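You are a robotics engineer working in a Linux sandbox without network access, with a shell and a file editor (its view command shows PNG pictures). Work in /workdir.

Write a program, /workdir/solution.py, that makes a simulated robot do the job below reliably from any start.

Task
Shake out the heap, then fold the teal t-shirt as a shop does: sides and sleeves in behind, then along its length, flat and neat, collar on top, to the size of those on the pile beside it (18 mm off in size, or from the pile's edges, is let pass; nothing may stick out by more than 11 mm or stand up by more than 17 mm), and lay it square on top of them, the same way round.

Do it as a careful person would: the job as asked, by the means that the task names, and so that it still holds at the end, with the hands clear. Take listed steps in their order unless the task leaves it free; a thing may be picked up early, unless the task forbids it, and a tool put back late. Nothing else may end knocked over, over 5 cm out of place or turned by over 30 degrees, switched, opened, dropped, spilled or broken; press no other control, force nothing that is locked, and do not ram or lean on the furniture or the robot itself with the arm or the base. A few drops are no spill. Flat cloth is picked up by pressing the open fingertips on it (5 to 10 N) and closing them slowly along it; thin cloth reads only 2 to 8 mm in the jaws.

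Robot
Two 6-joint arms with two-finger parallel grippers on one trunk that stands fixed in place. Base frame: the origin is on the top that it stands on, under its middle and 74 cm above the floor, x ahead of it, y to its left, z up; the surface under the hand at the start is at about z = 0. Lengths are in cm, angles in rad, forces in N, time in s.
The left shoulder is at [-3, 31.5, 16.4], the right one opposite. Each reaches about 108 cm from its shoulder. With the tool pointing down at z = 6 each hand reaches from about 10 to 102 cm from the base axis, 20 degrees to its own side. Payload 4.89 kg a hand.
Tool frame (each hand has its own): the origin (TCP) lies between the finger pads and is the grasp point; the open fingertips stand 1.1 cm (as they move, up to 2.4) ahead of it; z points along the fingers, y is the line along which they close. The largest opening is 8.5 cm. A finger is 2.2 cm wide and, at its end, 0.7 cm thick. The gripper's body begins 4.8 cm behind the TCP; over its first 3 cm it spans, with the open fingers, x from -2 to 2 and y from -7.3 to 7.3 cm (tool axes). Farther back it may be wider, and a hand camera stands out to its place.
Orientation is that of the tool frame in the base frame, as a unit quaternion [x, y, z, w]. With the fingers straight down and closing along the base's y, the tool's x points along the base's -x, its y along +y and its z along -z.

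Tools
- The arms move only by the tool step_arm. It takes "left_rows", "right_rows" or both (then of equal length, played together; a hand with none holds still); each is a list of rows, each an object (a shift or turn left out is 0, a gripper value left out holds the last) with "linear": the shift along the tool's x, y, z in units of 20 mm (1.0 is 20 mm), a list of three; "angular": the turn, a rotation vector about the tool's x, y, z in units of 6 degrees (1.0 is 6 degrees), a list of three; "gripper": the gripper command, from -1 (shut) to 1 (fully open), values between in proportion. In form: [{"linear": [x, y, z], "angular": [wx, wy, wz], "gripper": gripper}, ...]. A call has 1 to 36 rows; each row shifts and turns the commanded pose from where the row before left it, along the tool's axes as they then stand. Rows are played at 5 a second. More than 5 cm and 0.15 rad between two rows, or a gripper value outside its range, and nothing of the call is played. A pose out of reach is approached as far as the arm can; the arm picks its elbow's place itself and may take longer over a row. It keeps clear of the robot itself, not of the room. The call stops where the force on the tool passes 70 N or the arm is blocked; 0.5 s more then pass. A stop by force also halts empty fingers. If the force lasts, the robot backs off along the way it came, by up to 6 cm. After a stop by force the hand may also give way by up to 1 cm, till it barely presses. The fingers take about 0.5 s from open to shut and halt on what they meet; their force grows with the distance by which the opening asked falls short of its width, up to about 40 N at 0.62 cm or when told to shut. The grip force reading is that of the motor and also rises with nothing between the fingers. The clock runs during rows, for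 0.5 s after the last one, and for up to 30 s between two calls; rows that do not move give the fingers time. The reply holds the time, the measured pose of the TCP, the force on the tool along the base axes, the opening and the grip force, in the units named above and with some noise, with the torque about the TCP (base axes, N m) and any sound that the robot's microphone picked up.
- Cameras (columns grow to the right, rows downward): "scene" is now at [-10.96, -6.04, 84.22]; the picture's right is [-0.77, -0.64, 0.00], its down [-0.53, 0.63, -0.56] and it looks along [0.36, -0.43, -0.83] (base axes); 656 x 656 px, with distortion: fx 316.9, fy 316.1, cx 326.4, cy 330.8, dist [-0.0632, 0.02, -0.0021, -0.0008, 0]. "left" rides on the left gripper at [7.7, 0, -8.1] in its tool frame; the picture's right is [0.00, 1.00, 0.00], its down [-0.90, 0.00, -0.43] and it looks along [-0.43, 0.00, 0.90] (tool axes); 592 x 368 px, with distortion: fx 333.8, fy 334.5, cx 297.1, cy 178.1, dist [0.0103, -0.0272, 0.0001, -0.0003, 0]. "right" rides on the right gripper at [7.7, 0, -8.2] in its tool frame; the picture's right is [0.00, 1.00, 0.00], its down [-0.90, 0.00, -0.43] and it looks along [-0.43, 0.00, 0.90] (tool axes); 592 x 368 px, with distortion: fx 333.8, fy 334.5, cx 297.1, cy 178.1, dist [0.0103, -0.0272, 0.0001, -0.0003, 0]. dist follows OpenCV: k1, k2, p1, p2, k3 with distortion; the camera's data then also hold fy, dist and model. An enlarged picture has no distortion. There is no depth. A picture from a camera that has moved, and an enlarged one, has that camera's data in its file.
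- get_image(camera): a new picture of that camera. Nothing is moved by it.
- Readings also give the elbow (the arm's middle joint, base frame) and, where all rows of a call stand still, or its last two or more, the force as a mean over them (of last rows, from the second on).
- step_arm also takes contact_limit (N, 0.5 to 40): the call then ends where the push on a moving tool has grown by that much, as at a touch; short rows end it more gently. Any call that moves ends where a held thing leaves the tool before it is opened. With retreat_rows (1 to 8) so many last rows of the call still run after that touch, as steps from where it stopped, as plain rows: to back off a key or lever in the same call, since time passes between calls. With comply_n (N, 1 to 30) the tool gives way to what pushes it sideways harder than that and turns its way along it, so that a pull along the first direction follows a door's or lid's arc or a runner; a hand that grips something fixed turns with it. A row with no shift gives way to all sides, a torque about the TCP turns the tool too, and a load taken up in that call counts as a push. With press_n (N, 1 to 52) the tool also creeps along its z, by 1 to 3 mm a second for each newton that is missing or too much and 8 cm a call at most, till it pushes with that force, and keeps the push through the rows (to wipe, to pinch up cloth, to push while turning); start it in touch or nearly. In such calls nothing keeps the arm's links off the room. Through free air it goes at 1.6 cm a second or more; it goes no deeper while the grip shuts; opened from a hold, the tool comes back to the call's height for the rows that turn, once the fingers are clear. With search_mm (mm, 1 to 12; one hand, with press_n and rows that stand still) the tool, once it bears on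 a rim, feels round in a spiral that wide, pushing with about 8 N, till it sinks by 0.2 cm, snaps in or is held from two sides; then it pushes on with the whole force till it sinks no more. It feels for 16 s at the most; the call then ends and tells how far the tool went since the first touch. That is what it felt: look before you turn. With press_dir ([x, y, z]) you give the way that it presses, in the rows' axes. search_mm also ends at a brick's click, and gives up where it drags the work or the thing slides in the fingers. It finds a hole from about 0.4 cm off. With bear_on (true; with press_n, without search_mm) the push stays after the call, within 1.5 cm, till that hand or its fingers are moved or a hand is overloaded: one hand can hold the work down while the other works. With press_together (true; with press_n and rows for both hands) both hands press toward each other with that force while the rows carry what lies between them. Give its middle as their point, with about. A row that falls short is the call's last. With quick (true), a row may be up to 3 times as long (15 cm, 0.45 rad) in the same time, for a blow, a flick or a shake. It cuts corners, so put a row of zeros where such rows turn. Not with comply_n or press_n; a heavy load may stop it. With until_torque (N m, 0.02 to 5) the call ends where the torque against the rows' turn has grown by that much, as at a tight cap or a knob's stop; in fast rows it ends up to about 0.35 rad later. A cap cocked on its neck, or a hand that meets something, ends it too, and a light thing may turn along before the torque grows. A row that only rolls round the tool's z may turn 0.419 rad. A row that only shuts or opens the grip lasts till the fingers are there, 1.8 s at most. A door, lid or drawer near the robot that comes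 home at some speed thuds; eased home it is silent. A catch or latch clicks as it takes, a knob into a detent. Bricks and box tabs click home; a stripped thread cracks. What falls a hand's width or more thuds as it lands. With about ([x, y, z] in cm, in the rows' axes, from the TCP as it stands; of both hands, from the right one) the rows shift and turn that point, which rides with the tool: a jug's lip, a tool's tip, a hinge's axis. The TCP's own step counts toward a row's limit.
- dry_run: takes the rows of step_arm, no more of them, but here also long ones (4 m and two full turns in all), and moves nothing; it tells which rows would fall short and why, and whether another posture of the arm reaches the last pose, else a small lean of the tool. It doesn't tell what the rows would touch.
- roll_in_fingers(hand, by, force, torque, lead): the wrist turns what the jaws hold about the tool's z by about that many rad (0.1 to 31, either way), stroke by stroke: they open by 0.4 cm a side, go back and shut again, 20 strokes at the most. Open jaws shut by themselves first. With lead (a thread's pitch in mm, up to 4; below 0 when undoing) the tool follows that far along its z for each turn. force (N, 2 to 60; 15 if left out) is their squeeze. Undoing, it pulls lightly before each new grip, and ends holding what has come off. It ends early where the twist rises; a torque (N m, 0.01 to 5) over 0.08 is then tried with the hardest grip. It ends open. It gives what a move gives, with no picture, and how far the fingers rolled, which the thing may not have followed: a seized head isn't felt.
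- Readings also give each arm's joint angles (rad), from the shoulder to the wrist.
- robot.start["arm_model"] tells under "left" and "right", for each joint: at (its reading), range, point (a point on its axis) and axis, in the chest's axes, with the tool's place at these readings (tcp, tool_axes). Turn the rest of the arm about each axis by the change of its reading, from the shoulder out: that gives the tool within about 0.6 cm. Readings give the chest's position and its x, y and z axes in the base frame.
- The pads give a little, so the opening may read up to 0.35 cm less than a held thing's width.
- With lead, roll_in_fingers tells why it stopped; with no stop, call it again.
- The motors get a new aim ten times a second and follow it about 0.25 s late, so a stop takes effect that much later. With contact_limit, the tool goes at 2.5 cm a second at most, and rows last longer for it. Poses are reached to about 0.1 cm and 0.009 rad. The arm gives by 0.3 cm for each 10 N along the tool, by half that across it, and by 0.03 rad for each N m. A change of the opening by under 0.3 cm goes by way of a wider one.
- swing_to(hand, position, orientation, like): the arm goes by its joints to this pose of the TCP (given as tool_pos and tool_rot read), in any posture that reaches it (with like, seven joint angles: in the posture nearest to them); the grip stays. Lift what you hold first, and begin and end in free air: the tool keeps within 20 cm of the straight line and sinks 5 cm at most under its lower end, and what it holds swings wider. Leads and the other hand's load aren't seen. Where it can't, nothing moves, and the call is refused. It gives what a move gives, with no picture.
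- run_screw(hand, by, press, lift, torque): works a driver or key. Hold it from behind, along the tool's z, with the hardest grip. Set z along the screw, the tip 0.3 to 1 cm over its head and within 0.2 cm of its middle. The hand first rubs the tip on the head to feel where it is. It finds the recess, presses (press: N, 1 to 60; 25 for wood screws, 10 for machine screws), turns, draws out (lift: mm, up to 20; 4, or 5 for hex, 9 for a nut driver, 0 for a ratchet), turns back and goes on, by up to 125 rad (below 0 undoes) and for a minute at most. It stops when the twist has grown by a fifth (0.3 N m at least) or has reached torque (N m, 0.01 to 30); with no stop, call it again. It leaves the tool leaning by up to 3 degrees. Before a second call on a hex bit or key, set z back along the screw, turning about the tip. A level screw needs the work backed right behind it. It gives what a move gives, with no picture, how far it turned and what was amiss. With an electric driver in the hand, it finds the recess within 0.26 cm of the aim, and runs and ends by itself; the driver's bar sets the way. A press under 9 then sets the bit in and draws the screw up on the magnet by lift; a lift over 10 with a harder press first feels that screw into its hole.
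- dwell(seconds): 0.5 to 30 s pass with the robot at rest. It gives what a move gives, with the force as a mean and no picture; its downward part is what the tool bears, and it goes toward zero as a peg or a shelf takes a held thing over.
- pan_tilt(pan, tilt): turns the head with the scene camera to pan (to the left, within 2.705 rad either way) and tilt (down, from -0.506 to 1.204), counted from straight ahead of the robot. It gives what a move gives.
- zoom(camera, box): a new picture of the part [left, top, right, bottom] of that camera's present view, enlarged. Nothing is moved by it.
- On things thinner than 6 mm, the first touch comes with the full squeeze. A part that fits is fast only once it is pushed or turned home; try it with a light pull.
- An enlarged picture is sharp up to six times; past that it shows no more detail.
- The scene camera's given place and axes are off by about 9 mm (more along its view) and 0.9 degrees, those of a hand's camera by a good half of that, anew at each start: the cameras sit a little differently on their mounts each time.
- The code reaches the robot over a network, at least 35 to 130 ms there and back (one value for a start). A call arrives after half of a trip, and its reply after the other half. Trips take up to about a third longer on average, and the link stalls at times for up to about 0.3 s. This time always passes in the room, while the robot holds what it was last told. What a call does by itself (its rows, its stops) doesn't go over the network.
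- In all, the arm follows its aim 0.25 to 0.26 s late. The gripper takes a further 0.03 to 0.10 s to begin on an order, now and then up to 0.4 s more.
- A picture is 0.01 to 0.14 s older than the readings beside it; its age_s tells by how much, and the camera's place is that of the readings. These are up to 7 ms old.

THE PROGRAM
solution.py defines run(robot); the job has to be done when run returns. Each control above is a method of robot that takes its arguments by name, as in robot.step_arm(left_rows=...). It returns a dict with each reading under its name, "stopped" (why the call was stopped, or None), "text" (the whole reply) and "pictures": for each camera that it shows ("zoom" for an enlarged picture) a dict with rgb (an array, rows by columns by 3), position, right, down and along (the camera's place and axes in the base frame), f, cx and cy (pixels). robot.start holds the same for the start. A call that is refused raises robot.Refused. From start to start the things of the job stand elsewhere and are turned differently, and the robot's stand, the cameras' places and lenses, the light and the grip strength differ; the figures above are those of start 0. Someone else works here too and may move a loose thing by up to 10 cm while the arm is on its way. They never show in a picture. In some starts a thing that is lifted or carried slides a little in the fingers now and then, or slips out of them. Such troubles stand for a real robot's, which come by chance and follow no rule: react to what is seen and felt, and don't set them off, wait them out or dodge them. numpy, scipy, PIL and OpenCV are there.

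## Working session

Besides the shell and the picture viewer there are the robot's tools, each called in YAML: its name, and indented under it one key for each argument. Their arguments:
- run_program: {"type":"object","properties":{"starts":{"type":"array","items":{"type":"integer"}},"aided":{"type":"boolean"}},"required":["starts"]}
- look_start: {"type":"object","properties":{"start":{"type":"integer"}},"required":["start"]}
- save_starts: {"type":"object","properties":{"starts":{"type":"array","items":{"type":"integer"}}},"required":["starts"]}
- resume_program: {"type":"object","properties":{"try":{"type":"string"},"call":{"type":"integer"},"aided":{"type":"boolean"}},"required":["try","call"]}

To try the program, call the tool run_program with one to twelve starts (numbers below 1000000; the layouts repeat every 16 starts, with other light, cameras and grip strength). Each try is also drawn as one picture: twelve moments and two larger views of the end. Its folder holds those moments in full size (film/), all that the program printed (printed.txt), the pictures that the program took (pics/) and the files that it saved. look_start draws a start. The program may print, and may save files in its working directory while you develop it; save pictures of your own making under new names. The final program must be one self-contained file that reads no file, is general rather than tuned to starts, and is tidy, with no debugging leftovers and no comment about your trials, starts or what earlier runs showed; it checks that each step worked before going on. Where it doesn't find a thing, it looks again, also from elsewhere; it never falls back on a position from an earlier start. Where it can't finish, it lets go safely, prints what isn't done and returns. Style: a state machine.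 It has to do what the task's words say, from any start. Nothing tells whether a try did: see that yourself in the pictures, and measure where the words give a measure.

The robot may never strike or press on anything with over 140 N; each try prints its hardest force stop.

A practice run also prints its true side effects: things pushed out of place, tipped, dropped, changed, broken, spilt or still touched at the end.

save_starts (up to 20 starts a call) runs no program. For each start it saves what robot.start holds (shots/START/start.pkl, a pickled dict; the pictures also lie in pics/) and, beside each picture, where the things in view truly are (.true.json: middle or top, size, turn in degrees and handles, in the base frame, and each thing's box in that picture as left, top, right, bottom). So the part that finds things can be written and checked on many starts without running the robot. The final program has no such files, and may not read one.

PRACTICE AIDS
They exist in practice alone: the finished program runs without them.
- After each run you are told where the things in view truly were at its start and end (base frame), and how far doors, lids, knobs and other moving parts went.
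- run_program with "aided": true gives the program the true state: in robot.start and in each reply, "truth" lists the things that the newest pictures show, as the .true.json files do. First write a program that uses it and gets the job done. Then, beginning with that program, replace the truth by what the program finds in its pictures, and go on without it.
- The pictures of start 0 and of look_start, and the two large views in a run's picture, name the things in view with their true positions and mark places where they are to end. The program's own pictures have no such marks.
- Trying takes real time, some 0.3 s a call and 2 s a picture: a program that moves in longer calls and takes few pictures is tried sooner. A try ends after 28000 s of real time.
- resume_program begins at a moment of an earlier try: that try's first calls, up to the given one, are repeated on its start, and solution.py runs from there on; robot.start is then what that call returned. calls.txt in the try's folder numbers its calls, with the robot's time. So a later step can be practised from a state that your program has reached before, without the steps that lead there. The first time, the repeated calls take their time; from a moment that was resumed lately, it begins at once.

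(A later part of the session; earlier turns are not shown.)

```bash
cd /workdir && wc -l dev/p*.py dev/dbg.py && cat dev/p0_head.py
```

```text
  229 dev/p0_head.py
  388 dev/p1_see.py
  242 dev/p2_skill.py
  630 dev/p3_job.py
   59 dev/dbg.py
 1548 total
"""Shakes out the teal t-shirt, folds it as a shop does and lays it on the pile.

The shirt is hung by its corners until it lies face down with the collar toward the robot.
Its sides are folded in and its hem is folded to the shoulders. The pile is then slid to where
both hands reach it, the folded shirt is turned over onto it, and the pile is pushed home.

Lengths are in cm and angles in degrees, unless a name says otherwise.
"""
from collections import Counter, namedtuple
from contextlib import suppress

import cv2
import numpy as np
from scipy import ndimage, optimize
from scipy.spatial.transform import Rotation

HANDS = ("left", "right")
SIDE = {"left": 1, "right": -1}
OTHER = {"left": "right", "right": "left"}
DOWN = np.diag([-1.0, 1.0, -1.0])
TIP = 2.4
OPEN = 8.5
X, Y = np.eye(2)
# The arm: height of its shoulder, lengths of its links, and the way from the fingertips to the wrist.
SHOULDER, UPPER_ARM, FOREARM, WRIST_LINK, WRIST_OFFSET, WRIST = 16.3, 42.5, 39.2, 10.0, 13.3, 25.0
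# Knuckles, camera and wrist as balls in the tool frame.
BULGES = np.array([[0, 6, -7, 1], [0, -6, -7, 1], [7.7, 0, -8.2, 2.5], [0, 0, -23, 6], [0, 0, -28, 5]])


class Setback(Exception):
    """A step went wrong in a way that letting go and looking again may mend."""


# ------------------------------------------------------------------ geometry

def every(hands, value):
    return {hand: value for hand in hands}


def unit(v):
    v = np.asarray(v, float)
    return v / max(np.linalg.norm(v), 1e-9)


def turned(xy, radians):
    c, s = np.cos(radians), np.sin(radians)
    return np.stack([c * xy[..., 0] - s * xy[..., 1], s * xy[..., 0] + c * xy[..., 1]], -1)


def left_of(d):
    return np.array([-d[1], d[0]])


def heading(d):
    return np.degrees(np.arctan2(d[1], d[0]))


def toward(degrees):
    return turned(X, np.radians(degrees))


def nearest(angle, wanted, period=360):
    return wanted + (angle - wanted + period / 2) % period - period / 2


def jaw_yaw(d, wanted):
    """The yaw nearest to the wanted one at which the jaws close along d."""
    return nearest(heading(d) - 90, wanted, 180)


def pose(xy, z, yaw=0.0, lean=(0.0, 0.0)):
    """Place of the shut fingertips, yaw, and the way that the gripper's body leans (degrees)."""
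    return np.array([*xy, z, yaw, *lean], float)


def shifted(p, xy=(0.0, 0.0), z=0.0, lean=(0.0, 0.0)):
    return p + pose(xy, z, 0, lean)


def tool_frame(p):
    swing = Rotation.from_rotvec(np.radians([-p[5], p[4], 0]))
    axes = (swing * Rotation.from_euler("z", p[3], degrees=True)).as_matrix() @ DOWN
    return p[:3] - TIP * axes[:, 2], axes


# -------------------------------------------------------------------- motion

class Arms:
    """Keeps the commanded poses, gathers rows for both hands and plays them."""

    def __init__(self, robot):
        self.robot = robot
        self.reading = robot.start
        self.rows = []
        self.at = {h: self.measured(h) for h in HANDS}
        self.base = {h: np.array(robot.start["arm_model"][h]["point"][0][:2]) for h in HANDS}
        self.wall = 60.0
        self.side_wall = every(HANDS, 200.0)
        self.cast = {}

    def measured(self, hand):
        axes = Rotation.from_quat(self.reading[hand + "_tool_rot"]).as_matrix()
        up = -axes[:, 2]
        lean = unit(up[:2]) * np.degrees(np.arccos(np.clip(up[2], -1, 1)))
        level = tool_frame(pose((0, 0), 0, 0, lean))[1].T @ axes
        joints = np.degrees(self.reading[hand + "_joint angles"])
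        yaw = nearest(-heading(level[:2, 0]), SIDE[hand] * (joints[-1] - joints[0]))
        return np.r_[self.reading[hand + "_tool_pos"] - TIP * up, yaw, lean]

    def unloaded(self, hand):
        """The measured pose less what the arm gives under its load."""
        p, force = self.measured(hand), np.array(self.reading[hand + "_force"])
        along = tool_frame(p)[1][:, 2]
        p[:3] -= 0.015 * (force + along * (along @ force))
        return p

    def bearing(self, hand, xy):
        """The heading of the arm's plane, which is also the yaw at which the last joint is in mid range."""
        away = xy - self.base[hand]
        return heading(away) + SIDE[hand] * np.degrees(np.arcsin(min(1, WRIST_OFFSET / np.linalg.norm(away))))

    def elbow(self, hand, wrist, up):
        plane = toward(self.bearing(hand, wrist[:2]))
        joint = wrist - WRIST_LINK * unit(np.cross([*left_of(plane), 0], up))
        out, high = (joint[:2] - self.base[hand]) @ plane, joint[2] - SHOULDER
        far = np.hypot(out, high)
        bend = np.arccos(np.clip((UPPER_ARM ** 2 + far ** 2 - FOREARM ** 2) / (2 * UPPER_ARM * far), -1, 1))
        return self.base[hand] + plane * UPPER_ARM * np.cos(np.arctan2(high, out) + bend)

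    def roomward(self, hand, xy):
        """The way to lean that unfolds the arm: ahead, and inward for places between the bases."""
        return unit(X + Y * SIDE[hand] * min(0, SIDE[hand] * unit(xy - self.base[hand])[1]))

    def wall_lean(self, hand, p):
        """The least lean that must be added to a pose to keep the gripper and the elbow off the walls."""
        def trespass(lean):
            place, axes = tool_frame(shifted(p, lean=lean))
            balls = place + BULGES[:, :3] @ axes.T
            elbow = self.elbow(hand, p[:3] - WRIST * axes[:, 2], -axes[:, 2])
            return ((balls[:, 0] + BULGES[:, 3]).max() - self.wall - 0.8, SIDE[hand] * elbow[1] + 7.5 - self.side_wall[hand],
                    (BULGES[:, 3] + 2 - balls[:, 2]).max(), 0)

        ahead, aside, _, _ = trespass(0 * X)
        if max(ahead, aside) <= 0:
            return 0 * X
        d = -X if ahead > aside else self.roomward(hand, p[:2])
        return d * min(range(0, 47, 2), key=lambda lean: max(trespass(lean * d)) + 0.01 * lean)

    def call(self, name, **arguments):
        reply = getattr(self.robot, name)(**arguments)
        if "left_tool_pos" in reply:
            self.reading = reply
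        return reply

    def to(self, goals=None, grip=None, step=4.5, turn=0.135, rows=1):
        """Queues a straight move. grip maps a hand to an opening, or to a first and a last one."""
        goals = {h: shifted(goal, lean=self.wall_lean(h, goal)) for h, goal in (goals or {}).items()}
        for hand, goal in goals.items():
            change = goal - self.at[hand]
            angle = np.radians(np.linalg.norm(change[3:]))
            way = np.linalg.norm(change[:3]) + TIP * np.radians(np.linalg.norm(change[4:]))
            rows = max(rows, int(np.ceil(way / step)), int(np.ceil(angle / turn)))
        start, lean = dict(self.at), every(goals, 0 * X)
        for k in range(1, rows + 1):
            row = {h: {} for h in {*goals, *(grip or ())}}
            for hand, goal in goals.items():
                place, axes = tool_frame(self.at[hand])
                between = start[hand] + (goal - start[hand]) * k / rows
                lean[hand] = lean[hand] + np.clip(self.wall_lean(hand, between) - lean[hand], -4, 4)
                self.at[hand] = shifted(between, lean=lean[hand])
                new_place, new_axes = tool_frame(self.at[hand])
                row[hand]["linear"] = (axes.T @ (new_place - place) / 2).tolist()
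                row[hand]["angular"] = (Rotation.from_matrix(axes.T @ new_axes).as_rotvec(degrees=True) / 6).tolist()
            for hand, width in (grip or {}).items():
                first, last = np.broadcast_to(width, 2)
                row[hand]["gripper"] = float(2 * (first + (last - first) * k / rows) / OPEN - 1)
            self.rows.append(row)
        return self

    def fast(self, goals, grip=None):
        return self.to(goals, grip, step=12, turn=0.33)

    def by(self, hands, xy=(0.0, 0.0), z=0.0, **options):
        return self.to({h: shifted(self.at[h], xy[h] if isinstance(xy, dict) else xy, z) for h in hands}, **options)

    def wait(self, rows=1):
        return self.to(rows=rows)

    def reachable(self, *stops):
        """Whether the arms could pass through these goals, by the robot's own dry run."""
        at, rows, self.rows = dict(self.at), self.rows, []
        for goals in stops:
            self.fast(goals)
        trial = {h + "_rows": [row.get(h, {}) for row in self.rows[:36]] for h in stops[0]}
        self.at, self.rows = at, rows
        return "fall short" not in self.call("dry_run", **trial)["text"]

    def go(self, **options):
        """Plays the queued rows; raises Setback unless the hands arrive or a touch was asked for."""
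        rows, self.rows = self.rows, []
        if not rows:
            return
        hands = [h for h in HANDS if any(h in row for row in rows)] or ["left"]
        feeling = "press_n" in options or "contact_limit" in options
        if not feeling:
            options["quick"] = any(np.linalg.norm(r.get("linear", 0)) > 2.45 or np.linalg.norm(r.get("angular", 0)) > 1.4
                                   for row in rows for r in row.values())
        for first in range(0, len(rows), 36):
            part = {h + "_rows": [row.get(h, {}) for row in rows[first:first + 36]] for h in hands}
            reply = self.call("step_arm", **part, **options)
            if reply["stopped"] or "out of reach" in reply["text"]:
                break
        off = max(np.linalg.norm(self.measured(h)[:3] - self.at[h][:3]) for h in hands)
        for hand in hands:
            error = self.unloaded(hand) - self.at[hand]
            if np.linalg.norm(error[3:]) < (4 if feeling else 1.2):
                error *= [1 if feeling or off > 1.2 else 0.5] * 3 + [0] * 3
            self.at[hand] = self.at[hand] + error
        if not feeling and (reply["stopped"] or off > 2):
            raise Setback(reply["stopped"] or "a hand did not get where it was sent")

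    def picture(self, camera, box=None):
        if box is None:
            picture = self.call("get_image", camera=camera)["pictures"][camera]
        else:
            picture = self.call("zoom", camera=camera, box=list(box))["pictures"]["zoom"]
        if camera not in self.cast:
            self.cast[camera] = colour_cast(picture)
        return {**picture, "cast": self.cast[camera]}
```

```bash
cd /workdir && cat dev/p2_skill.py
```

```text
# -------------------------------------------------------------------- skills

Grip = namedtuple("Grip", "xy out yaw bite lean", defaults=[(0, 0)])
PARK = {h: pose((46, SIDE[h] * 20), 42) for h in HANDS}
ASIDE = {h: pose((50, SIDE[h] * 30), 30) for h in HANDS}
GAP = 1.0


class Worker(Arms):
    """The moves that the job is made of."""

    def __init__(self, robot):
        super().__init__(robot)
        self.holding = set()
        self.misses = 0

    def leaning(self, hand, xy, z, yaw, radius=26, least=0):
        """A pose tipped about the jaws' line far enough to keep the wrist off its own base."""
        away = xy - self.base[hand]
        d = toward(yaw) * (1 if least or toward(yaw) @ away >= 0 else -1)
        tilt = next((t for t in range(least, 40) if np.linalg.norm(away + WRIST * np.sin(np.radians(t)) * d) >= radius), 40)
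        return pose(xy, z, yaw, d * tilt)

    def hovering(self, grips, z):
        return {h: self.with_room(h, self.leaning(h, np.minimum(g.xy, (self.wall - 9, 99)), z, g.yaw), 24)
                for h, g in grips.items()}

    def can_pinch(self, grips):
        """Whether the hands get at these grips, with some room to spare toward the other arm."""
        low = {h: self.leaning(h, g.xy - g.out + 2.5 * unit(self.base[OTHER[h]] - g.xy), 2, g.yaw) for h, g in grips.items()}
        for hand, grip in grips.items():
            own, other, mast = (np.linalg.norm(grip.xy - xy) for xy in (self.base[hand], self.base[OTHER[hand]], X))
            if own > 86 or other < 19 or mast < 10 or np.linalg.norm(low[hand][4:]) > 22 or grip.xy[0] > self.wall - 6:
                return False
        return self.reachable(self.hovering(grips, 14), low)

    def bite(self, least):
        """How far in from the edge to pinch: farther after each pinch that caught nothing."""
        return least + 0.7 * min(self.misses, 2)

    def grip_for(self, hand, xy, out, bite=2.6, later=0.0):
        """A grip across the edge, with the yaw that leaves the wrist and its camera most room, also for a later turn."""
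        def cost(yaw):
            camera = xy - 10 * toward(yaw)
            cramped = (camera[0] > self.wall - 3 or np.linalg.norm(camera - (1, 0)) < 9
                       or min(np.linalg.norm(camera - base) for base in self.base.values()) < 21)
            now = abs(self.bearing(hand, xy) - yaw)
            then = abs(self.bearing(hand, (36, SIDE[hand] * 16)) - yaw - later)
            return max(now, then) + 80 * cramped + 200 * (now > 168)

        return Grip(xy, out, min(jaw_yaw(out, 0) + np.array([-180, 0, 180]), key=cost), self.bite(bite))

    def park(self, places=PARK):
        low = [h for h in places if self.at[h][2] < 14]
        if low:
            self.fast({h: shifted(self.at[h], z=18 - self.at[h][2]) for h in low})
        self.fast(places, every(places, OPEN)).go()

    def with_room(self, hand, place, radius):
        """The pose swung about the point below it, by as little as gives the wrist and the elbow room."""
        d = self.roomward(hand, place[:2])
        for more in range(0, 41, 2):
            swung = shifted(place, place[2] * np.radians(more) * d, lean=more * d)
            wrist = swung[:2] + WRIST * np.sin(np.radians(swung[4:]))
            if np.linalg.norm(wrist - self.base[hand]) > radius and self.wall_lean(hand, swung)[0] <= 0:
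                break
        return swung

    def picture_from_above(self, hand, xy, yaw, tilt, height=30):
        d = toward(yaw)
        self.fast({hand: self.with_room(hand, pose(xy + 2 * d, height, yaw, tilt * d), 32)}, {hand: OPEN}).go()
        return self.picture(hand)

    def aim(self, hand, shirt, xy, z):
        """The shift that brings the known outline near xy onto what the hand's camera sees."""
        plan = Plan.around(xy, 13, 0.15)
        seen = see_shirt(self.picture(hand), plan, z)
        known = shirt.edge[np.linalg.norm(shirt.edge - xy, axis=1) < 7.5]
        if seen is None or plan.sample(seen.outside, xy[None])[0] > 5:
            raise Setback("the shirt is not under the hand")
        if len(known) < 10:
            return 0 * X
        shifts = Plan.around((0, 0), 4, 0.2).xy.reshape(-1, 2)
        misfit = np.minimum(abs(plan.sample(seen.outside, known[::2] + shifts[:, None])), 1.2).mean(1)
        best = (misfit + 0.01 * np.linalg.norm(shifts, axis=1)).argmin()
        note("aim", hand, shifts[best], misfit[best])
        if misfit[best] > 0.7:
            raise Setback("the shirt has moved")
        return shifts[best]

    def locate(self, grips, shirt, level=0.0, thickness=0.4, hover=14):
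        """Brings the hands over their grips and tells where their own cameras see these."""
        self.fast(self.hovering(grips, level + hover), every(grips, OPEN)).go()
        return {h: g.xy + self.aim(h, shirt, g.xy, level + thickness) for h, g in grips.items()}

    def pinch(self, grips, shirt, level=0.0, thickness=0.4, hover=14, press=7):
        """One finger presses on the cloth a bite from its edge, the other sweeps the edge up to it."""
        hands = list(grips)
        edges = self.locate(grips, shirt, level, thickness, hover)
        widths = {h: g.bite + GAP for h, g in grips.items()}
        for z, step in ((level + 3.5, 4.5), (level + min(thickness, 1.0) - 0.1, 2)):
            self.to({h: shifted(self.leaning(h, edges[h] + (GAP - widths[h] / 2) * g.out, z, g.yaw), lean=g.lean)
                     for h, g in grips.items()}, widths, step)
        self.go()
        self.by(hands, rows=1 + press // 5)
        self.by(hands, {h: (0.3 - widths[h]) / 2 * g.out for h, g in grips.items()}, grip=every(hands, 0), rows=2)
        self.holding.update(hands)
        self.by(hands).go(press_n=press)
        weak = [h for h in hands if self.reading[h + "_grip_force"] < 15]
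        if weak:
            self.by(hands, z=0.2, grip={h: self.reading[h + "_opening"] + 0.35 for h in weak})
            self.by(hands, z=0.2, grip=every(weak, 0), rows=2).go()
        self.misses += 1
        self.check_hold()
        self.misses = 0
        return edges

    def check_hold(self):
        for hand in self.holding:
            if self.reading[hand + "_opening"] < 0.1:
                raise Setback("the %s hand holds nothing" % hand)

    def release(self, ahead, comb=3.5):
        """Opens, then strokes the pinched edge flat with the inner finger before lifting off."""
        hands = list(ahead)
        self.go()
        self.check_hold()
        self.holding.difference_update(hands)
        self.by(hands, {h: 1.5 * ahead[h] for h in hands}, grip=every(hands, (0.6, 3.0)), rows=3).wait()
        ends = {h: self.at[h][:2] + comb * ahead[h] for h in hands}
        strokes = {h: np.clip(ends[h], (7.3, -99), (self.wall - 5.3, 99)) - self.at[h][:2] for h in hands}
        self.by(hands, strokes, rows=2).by(hands, z=8).go()

    def shake(self, hands, amplitude):
        for _ in range(2):
            self.by(hands, z=-amplitude, step=15).wait().by(hands, z=amplitude, step=15).wait()
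        self.wait().go()
        self.check_hold()

    def arc(self, ends, heights, rows, lean=0 * X):
        """Queues the path on which pinched cloth turns over a fold without dragging what lies flat."""
        starts = {h: self.at[h].copy() for h in ends}
        for s in np.linspace(0, 1, rows + 1)[1:]:
            goals = {}
            for hand, start in starts.items():
                way = ends[hand] - start[:2]
                rise = 0.39 * np.linalg.norm(way) * abs(np.sin(np.pi * s)) ** 1.2
                goals[hand] = pose(start[:2] + way * (0.7 * s + 0.15 * (1 - np.cos(np.pi * s))),
                                   start[2] + (heights[hand] - start[2]) * s + rise, start[3], lean * s)
            self.to(goals, step=15)

    def pair(self):
        """Middle of the two hands, the turn of their line from the y axis, and their distance."""
        left, right = (self.at[h][:2] for h in HANDS)
        return (left + right) / 2, nearest(heading(left - right) - 90, 0), np.linalg.norm(left - right)

    def both(self, middle, z, turn=0.0, width=None, lean=(0, 0), yaws=None, step=10.0):
        """Queues a move of both hands as a pair; their yaws go along with their line unless given."""
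        middle0, turn0, width0 = self.pair()
        starts = {h: self.at[h].copy() for h in HANDS}
        width = width or width0
        parts = max(1, int(np.ceil(abs(turn - turn0) / 18)))
        for s in np.linspace(0, 1, parts + 1)[1:]:
            half = toward(90 + turn0 + (turn - turn0) * s) * (width0 + (width - width0) * s) / 2
            goals = {}
            for hand, start in starts.items():
                end = pose((0, 0), z, yaws[hand] if yaws else start[3] + turn - turn0, lean)
                goal = start + (end - start) * s
                goal[:2] = middle0 + (middle - middle0) * s + SIDE[hand] * half
                bearing = self.bearing(hand, goal[:2])
                goal[3] = np.clip(goal[3], bearing - 165, bearing + 165)
                goals[hand] = goal
            self.to(goals, step=step, turn=0.33)
        return self

    def drag(self, hand, pile, path, top, d):
        """Slides the pile along a path of (centre, heading), pressing on it toward d of its middle; tells its height."""
        def over(centre, angle, z):
            yaw = heading(d) + angle - heading(pile.axis)
            return self.leaning(hand, centre + 6 * toward(yaw), z, yaw, 33, 15)

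        self.fast({hand: over(pile.centre, heading(pile.axis), top + 3)}, {hand: OPEN - 0.5}).go()
        self.by([hand], z=-5.5, step=1).go(contact_limit=5)
        z = self.at[hand][2]
        if z < top - 2.2:
            raise Setback("the pile is not under the hand")
        straight_down = -tool_frame(self.at[hand])[1][2]
        self.by([hand], rows=9)
        for centre, angle in path:
            self.to({hand: over(centre, angle, z - 0.2)}, step=2.6, turn=0.06)
        self.go(press_n=34, press_dir=straight_down.tolist())
        self.by([hand], z=7, grip={hand: OPEN}).go()

    def push(self, hand, start, end, angles):
        """Pushes with both open fingertips just over the table, so that they bear on the pile's lowest shirt."""
        def tips(xy, yaw, height):
            place = self.leaning(hand, xy, 0, yaw, 27, 19)
            tilt = np.radians(np.linalg.norm(place[4:]))
            return shifted(place, (1.1 * np.cos(tilt) - 1.3 * np.sin(tilt)) * toward(yaw),
                           height + 1.1 * np.sin(tilt) - 1.3 * np.cos(tilt))

        behind = start + 2.5 * toward(angles[0])
        self.fast({hand: tips(behind, angles[0], 16)}, {hand: OPEN - 0.5}).to({hand: tips(behind, angles[0], 0.8)}).go()
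        self.by([hand], z=-1.6, step=0.3).go(contact_limit=3)
        height = self.at[hand][2] - tips(behind, angles[0], 0)[2] + 0.15
        note("push height", height)
        self.to({hand: tips(behind, angles[0], height)}).to({hand: tips(start, angles[0], height)}, step=1.3)
        parts = max(1, int(np.linalg.norm(end - start) / 3.6))
        for s in np.linspace(0, 1, parts + 1)[1:]:
            self.to({hand: tips(start + (end - start) * s, angles[0] + (angles[1] - angles[0]) * s, height)}, step=2.4)
        self.by([hand]).go()
        self.by([hand], 2 * toward(angles[1]), grip={hand: OPEN}).by([hand], z=14).go()

    def tuck_in(self, pile, station, room):
        """Pats both sides of what lies on the pile in to the pile's edges, starting from that much room."""
        def beside(gap, z):
            return {h: pose(pile.centre + station * pile.axis + SIDE[h] * (pile.width / 2 + 1.1 + gap) * left_of(pile.axis),
                            z, heading(pile.axis) - 90 * SIDE[h]) for h in HANDS}

        self.fast(beside(room, 13), every(HANDS, 7.0)).to(beside(room, 1.4)).go()
        self.to(beside(0.1, 1.4), step=0.5).go(contact_limit=4)
        self.to(beside(1.5, 1.4), step=1).to(beside(1.5, 14)).go()

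    def let_go(self, level):
        """Lowers whatever the hands still hold onto the table, opens them and lifts them clear."""
        self.rows = []
        self.at = {h: self.unloaded(h) for h in HANDS}
        loaded = [h for h in self.holding if self.reading[h + "_opening"] >= 0.1 and self.at[h][2] > level + 8]
        self.holding.clear()
        if len(loaded) == 2:
            self.both(np.array([38, 0]), self.at["left"][2], step=8).both(np.array([38, 0]), level + 5, step=8).go()
        elif loaded:
            self.to({h: pose(np.clip(self.at[h][:2], (30, -20), (self.wall - 14, 24)), level + 5, self.at[h][3])
                     for h in loaded}, step=8, turn=0.3).go()
        with suppress(Setback):
            self.to(grip=every(HANDS, 4.0), rows=3).by(HANDS, z=6).go()
        for hand in HANDS:
            with suppress(Setback):
                self.park({hand: PARK[hand]})
        self.park()
```

```bash
cd /workdir && sed -n 1,330p dev/p3_job.py
```

```text
# ------------------------------------------------------------- state machine

TABLE = Plan((2, -48), (70, 48), 0.25)
ROOM = Plan((-25, -100), (70, 100), 0.5)
OVERVIEW = (130, 150, 530, 480)
HANG_VIEW = (130, 20, 530, 420)
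PILE_HEIGHT = 4.1
PILE_RIM = 0.4
SPANS = {"hem": 31.4, "cuff": 51.3, "side": 35.3}
MOST_IN_A_ROW = {"hem": 2, "cuff": 1, "side": 2}
MOST_VISITS = {"survey": 4, "pick_up": 16, "shake_out": 36, "take_far_corner": 36, "spread": 45, "inspect": 90,
               "smooth_shoulders": 24, "stack": 6, "return_pile": 6, "recover": 25}


class Job:
    """Each state is a method that does one step, checks it and returns the next state."""

    def __init__(self, robot):
        self.worker = Worker(robot)
        self.random = np.random.default_rng(1)
        self.visits = Counter()
        self.resume = self.survey
        self.home = self.pile = self.pile_hand = None
        self.pile_moved = self.stacked = False
        self.holder, self.by_corner, self.span = None, False, None
        self.hangs = []
        self.shirt = self.centre = self.axis = None
        self.rehangs = self.smoothings = 0
        self.fault = None

    def run(self):
        state = self.survey
        while state:
            name = state.__name__
            self.visits[name] += 1
            if self.visits[name] > MOST_VISITS.get(name, 12):
                state = self.give_up
            print("%.0f s: %s" % (self.worker.reading["time_s"], state.__name__))
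            try:
                state = state()
            except (Setback, self.worker.robot.Refused) as setback:
                print("  setback:", setback)
                state = self.recover

    # ---- looking

    def overview(self, z=0.5):
        shirt = see_shirt(self.worker.picture("scene", OVERVIEW), TABLE, z)
        if shirt is None:
            raise Setback("the shirt is not in front of the robot")
        return shirt

    def side_view(self, hand):
        self.worker.fast({hand: pose((43, SIDE[hand] * 26), 42, 90 * SIDE[hand], (0, -18 * SIDE[hand]))}).go()
        return self.worker.picture(hand)

    def views(self):
        """Pictures of the whole table, taken one at a time for as long as more are asked for."""
        yield self.worker.picture("scene")
        for hand in reversed(HANDS):
            yield self.side_view(hand)
        for pan in (-0.9, 0.9):
            self.worker.call("pan_tilt", pan=pan, tilt=1.0)
            picture = self.worker.picture("scene")
            self.worker.call("pan_tilt", pan=0.0, tilt=1.1)
            yield picture

    def find(self, what, see, z):
        for picture in self.views():
            patch = see(picture, ROOM, z)
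            if patch:
                return patch.centre
        raise Setback("the %s is nowhere to be seen" % what)

    def inward(self, hand, xy):
        """The way to lean over a place: ahead, or also inward where it lies close inside the arm's base."""
        away = xy - self.worker.base[hand]
        return -45 * SIDE[hand] if away[1] * SIDE[hand] < -12 and away[0] < 14 else 0

    def close_look(self, what, see, hand, xy, z):
        for _ in range(4):
            room = min(82, self.worker.side_wall[hand] - 17)
            place = np.clip(xy, (-4, -room), (self.worker.wall - 16, room))
            picture = self.worker.picture_from_above(hand, place, self.inward(hand, place), 20)
            patch = see(picture, Plan.around(xy, 30, 0.15), z)
            if patch is None:
                xy = self.find(what, see, z)
            elif np.linalg.norm(patch.centre - xy) > 2.5:
                xy = patch.centre
            else:
                return patch
        raise Setback("no clear view of the " + what)

    def look_at_pile(self, xy):
        z = PILE_HEIGHT - 1
        pile = Box.fit(self.close_look("pile", see_pile, self.pile_hand, xy, z), X).grown(PILE_RIM)
        print("  pile:", pile)
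        if self.pile_moved and abs(pile.width - self.home.width) + abs(pile.length - self.home.length) > 4:
            raise Setback("the pile is partly covered")
        self.pile = pile
        if not self.pile_moved:
            self.home = pile

    def measure(self, see, xy, z):
        """A rectangle as the mean of two opposite views, in which the camera's own errors cancel."""
        pictures = [self.worker.picture_from_above(self.pile_hand, xy, yaw, 13, 36) for yaw in (-90, 90)]
        patches = [see(picture, Plan.around(xy, 22, 0.12), z) for picture in pictures]
        if None in patches:
            raise Setback("the pile is not where it was put")
        boxes = [Box.fit(patch, X) for patch in patches]
        collar = np.mean([collar_score(picture, box, z + 1) for picture, box in zip(pictures, boxes)])
        return Box.mean(boxes), collar, patches

    # ---- where the pile goes

    def lane(self):
        """The y along which the pile slides to and from its home, clear of the arm's base."""
        base = self.worker.base[self.pile_hand][1]
        offset = self.home.centre[1] - base
        return base + np.sign(offset) * max(abs(offset), self.pile.width / 2 + 10.2)

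    def lane_end(self):
        return min(38.0, self.worker.wall - 27)

    def free_span(self):
        """The stretch of y in front of the robot that the pile leaves free."""
        span = [-34.0, 34.0]
        if self.pile_moved:
            side = SIDE[self.pile_hand]
            span[side > 0] = side * min(34.0, (side * self.pile.corners()[:, 1]).min())
        return span

    def pile_in_the_way(self):
        return (SIDE[self.pile_hand] * self.pile.corners()[:, 1]).min() < 25

    def slide_pile(self, goal):
        hand, pile = self.pile_hand, self.pile
        mouth = np.array([self.lane_end() - 2, self.lane()])
        path = []
        if pile.centre[0] < mouth[0] - 4:
            swing = np.sign(mouth[1] - self.worker.base[hand][1]) * 0.35 * pile.length * abs(pile.axis[1])
            path += [(np.array([pile.centre[0] + 7, mouth[1] + swing]), 0.7 * heading(pile.axis)), (mouth, 0.0)]
        if goal[0] < mouth[0] - 4:
            path += [(mouth, 0.0), (np.array([goal[0] + 6, mouth[1]]), 0.0)]
        self.pile_moved = True
        self.worker.drag(hand, pile, path + [(goal, 0.0)], PILE_HEIGHT - 1.4, toward(self.inward(hand, self.home.centre)))
        self.pile = pile.moved(goal, X)

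    # ---- states: getting ready

    def survey(self):
        worker = self.worker
        worker.call("pan_tilt", pan=0.0, tilt=1.1)
        worker.park()
        worker.wall = 45 + np.mean([table_end(worker.picture(h), np.array([45, SIDE[h] * 20]), X, 35) for h in HANDS])
        xy = self.find("pile", see_pile, PILE_HEIGHT)
        self.pile_hand = "left" if xy[1] > 0 else "right"
        side = SIDE[self.pile_hand]
        end = 40 + table_end(self.side_view(self.pile_hand), np.array([43, side * 40]), side * Y, 60)
        worker.side_wall[self.pile_hand] = end
        print("  table ends at x %.1f and y %.1f" % (worker.wall, side * end))
        self.look_at_pile(xy)
        self.resume = self.inspect
        return self.clear_table if self.pile_in_the_way() else self.pick_up

    def clear_table(self):
        """Slides the pile out of the space that the folding needs."""
        side = SIDE[self.pile_hand]
        if self.pile_moved:
            with suppress(Setback):
                self.look_at_pile(self.pile.centre)
        y = side * min(max(side * self.lane(), 42), self.worker.side_wall[self.pile_hand] - self.pile.width / 2 - 2.6)
        self.slide_pile(np.array([self.lane_end() + 5, y]))
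        self.look_at_pile(self.pile.centre)
        return self.pick_up if not self.visits["pick_up"] else self.inspect

    # ---- states: from a heap to a flat shirt

    def take_one(self, shirt, spots, bite, **options):
        """Pinches the first of the spots that a hand can get at, the free or nearer hand first."""
        worker = self.worker
        for xy, out in spots:
            for hand in sorted(set(HANDS) - worker.holding, key=lambda h: -SIDE[h] * xy[1]):
                away = xy - worker.base[hand]
                across = left_of(unit(away))
                grip = worker.grip_for(hand, xy, out if np.linalg.norm(away) > 26 else across * np.sign(across @ out), bite)
                off_pile = self.pile.beyond(xy)
                if not -1.5 < off_pile < bite + 1 and worker.can_pinch({hand: grip}):
                    worker.pinch({hand: grip}, shirt, PILE_HEIGHT * (off_pile < 0), **options)
                    return hand
        raise Setback("no corner of the shirt is in reach")

    def pick_up(self):
        """Takes the heap by the sharpest corner that sticks out of it."""
        worker = self.worker
        worker.park()
        xy = self.find("shirt", see_shirt, 4.0)
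        hand = "left" if xy[1] > 0 else "right"
        worker.park({OTHER[hand]: ASIDE[OTHER[hand]], hand: PARK[hand]})
        shirt = self.close_look("shirt", see_shirt, hand, xy, 2.0)
        doubt = 0.04 * (self.visits["pick_up"] - 1)
        corners = sorted(shirt.corners(), key=lambda c: c[2] + doubt * self.random.normal())
        spots = [c[:2] for c in corners] + [(shirt.points[self.pile.beyond(shirt.points).argmin()], X)]
        self.holder = self.take_one(shirt, spots, 4.0, thickness=2.0, hover=20)
        self.by_corner = False
        return self.shake_out

    def shake_out(self):
        """Shakes the shirt in one hand and draws it out along the table, so that its lowest corner lies farthest."""
        worker, hand = self.worker, self.holder
        side, lean = SIDE[hand], (0, 55 * SIDE[hand])
        ends = np.clip(np.add(self.free_span(), (8, -8)), -24, 24)
        start, end = ends[::side]
        worker.by([hand], z=9).fast({hand: pose((38, worker.at[hand][1]), 26), OTHER[hand]: ASIDE[OTHER[hand]]})
        worker.fast({hand: pose((38, ends.mean() - 6 * side), 72, 0, lean)})
        worker.shake([hand], 14)
        worker.fast({hand: pose((35, start), 61, 0, lean)}).to({hand: pose((36, end), 2.5)}, step=9, turn=0.3).go()
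        worker.check_hold()
        if self.pile_in_the_way():
            worker.release({hand: side * Y}, 2)
            worker.park()
            return self.clear_table
        return self.take_far_corner

    def take_far_corner(self):
        """The free hand takes the far corner. Two true corners are spread; else the shirt hangs by the new one."""
        worker, first = self.worker, self.holder
        shirt = self.overview()
        away = heading(-SIDE[first] * Y) + self.random.uniform(-20, 20)
        self.holder = self.take_one(shirt, [shirt.tip(toward(away + more)) for more in (0, 40, -40)], 3.0)
        if self.by_corner:
            self.hangs.append("corners")
            self.span = 60.0
            return self.spread
        worker.release({first: SIDE[first] * Y}, 2)
        self.by_corner = True
        return self.shake_out

    def spread(self):
        """Pulls the shirt taut between the hands, shakes it and lays it down."""
        worker, span = self.worker, self.span
        self.smoothings = 0
        _, turn, apart = worker.pair()
        low, high = self.free_span()
        margin = min(span, 56) / 2 + 5.5
        middle = np.array([36, np.clip(0, low + margin, high - margin) if self.pile_moved else 0])
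        height = 57 if span < 45 else 49
        yaws = {h: 90 * round((worker.at[h][3] - turn) / 90) for h in HANDS}
        worker.by(HANDS, z=9).both(middle, height, width=min(span - 5, apart - 1), yaws=yaws).go()
        worker.both(middle, height, width=span + 5, step=0.5).go(contact_limit=2.5)
        worker.check_hold()
        width = worker.pair()[2] - 1
        worker.both(middle, height, width=width).shake(HANDS, 12)
        drop = np.interp(width, (40, 50, 60), (47.5, 38, 33))
        by_hem = self.hangs[-1] == "hem" and width < 38
        picture = worker.picture("scene", HANG_VIEW)
        front = colours(picture["rgb"], picture["cast"])[1].sum() > 40
        note("spread", self.hangs[-1], "width", width, "front", front)
        if by_hem and front and width > 29:
            self.lay_across(drop)
            return self.change_hands
        self.lay_ahead(middle[1], width, drop, by_hem)
        return self.inspect

    def lay_ahead(self, y, width, drop, by_hem):
        """Lets the lower edge touch down near the robot, then lays the rest away from it."""
        worker = self.worker
        far = min(60, worker.wall - 9) if by_hem else min(19 + drop, 56, worker.wall - 10)
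        near = max(far - drop - 2, 9.5 + 0.3 * max(width - 33, 0))
        worker.both((near, y), drop + 3, lean=(28, 0), step=4.8).wait().both((near, y), drop, lean=(28, 0))
        worker.both((far, y), 1.2, lean=(-12, 0), step=6)
        if by_hem:
            worker.release(every(HANDS, X))
        else:
            worker.release({h: X if abs(nearest(worker.at[h][3], 0, 180)) > 45 else SIDE[h] * Y for h in HANDS}, 2)
        worker.park()

    def lay_across(self, drop):
        worker = self.worker
        x = min(36, worker.wall - 26.5)
        worker.both((x, 7), drop + 3, -90, lean=(0, -12), step=9).wait(2).both((x, 7), drop, -90, lean=(0, -12))
        worker.both((x, 17), drop - 11, -90, lean=(0, -26), step=6)
        worker.both((x, -16), 1.2, -90, lean=(0, 22), step=6)
        worker.release(every(HANDS, -Y), 2.5)
        worker.park()

    def change_hands(self):
        """The hem lies crosswise; taken with the hands exchanged, the shirt hangs with its back to the robot."""
        shirt = self.overview()
        hem = hem_handles(shirt, -Y)
        self.hangs.append("across")
        if hem and self.take_pair(shirt, "hem", *sorted(hem, key=lambda spot: spot[0][0])):
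            return self.spread
        return self.inspect

    def inspect(self):
        """Sees how the shirt lies, and either starts folding or chooses where to take it next."""
        self.resume = self.inspect
        shirt = see_shirt(self.worker.picture("scene", OVERVIEW), TABLE)
        if shirt is None or shirt.shown < 0.75 or shirt.area < 550:
            return self.pick_up
        if self.pile_in_the_way():
            return self.clear_table if self.pile.beyond(shirt.points).min() > 1 else self.pick_up
        (flat_misfit, flat), (misfit, lie) = fit_lies(shirt)
        print("  misfit flat %.2f, folded once %.2f" % (flat_misfit, misfit))
        if flat_misfit < 1.35 and self.right_way_round(shirt, flat):
            if self.creasing() < (0.5 + 0.2 * min(self.rehangs, 4) if self.smoothings else 0):
                return self.fold_first_side
            if self.smoothings < 2:
                return self.smooth_shoulders
            self.rehangs += 1
        if flat_misfit < 0.7:
            misfit, lie = flat_misfit, flat
        pairs = handle_pairs(shirt, lie if misfit < 0.7 else None, flat if flat_misfit < 1.25 else None)
        for name, *pair in pairs:
            if all(pair) and self.hangs[-MOST_IN_A_ROW[name]:] != [name] * MOST_IN_A_ROW[name]:
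                left, right = sorted(pair, key=lambda spot: -spot[0][1])
                if self.take_pair(shirt, name, left, right) or self.take_pair(shirt, name, right, left):
                    return self.spread
        spots = [spot for _, *pair in pairs for spot in pair if spot]
        if misfit < 0.7 and not spots:
            normal = turned(X, lie[3])
            self.holder = self.take_one(shirt, [(shirt.reach(shirt.centre, -normal, 0 * X), -normal)], 3.0)
            self.by_corner = False
            return self.shake_out
        away = 180 + self.random.uniform(-50, 50)
        spots += [shirt.tip(toward(away + more)) for more in (0, 45, -45, 90, -90)]
        self.holder, self.by_corner = self.take_one(shirt, spots, 3.0), True
```

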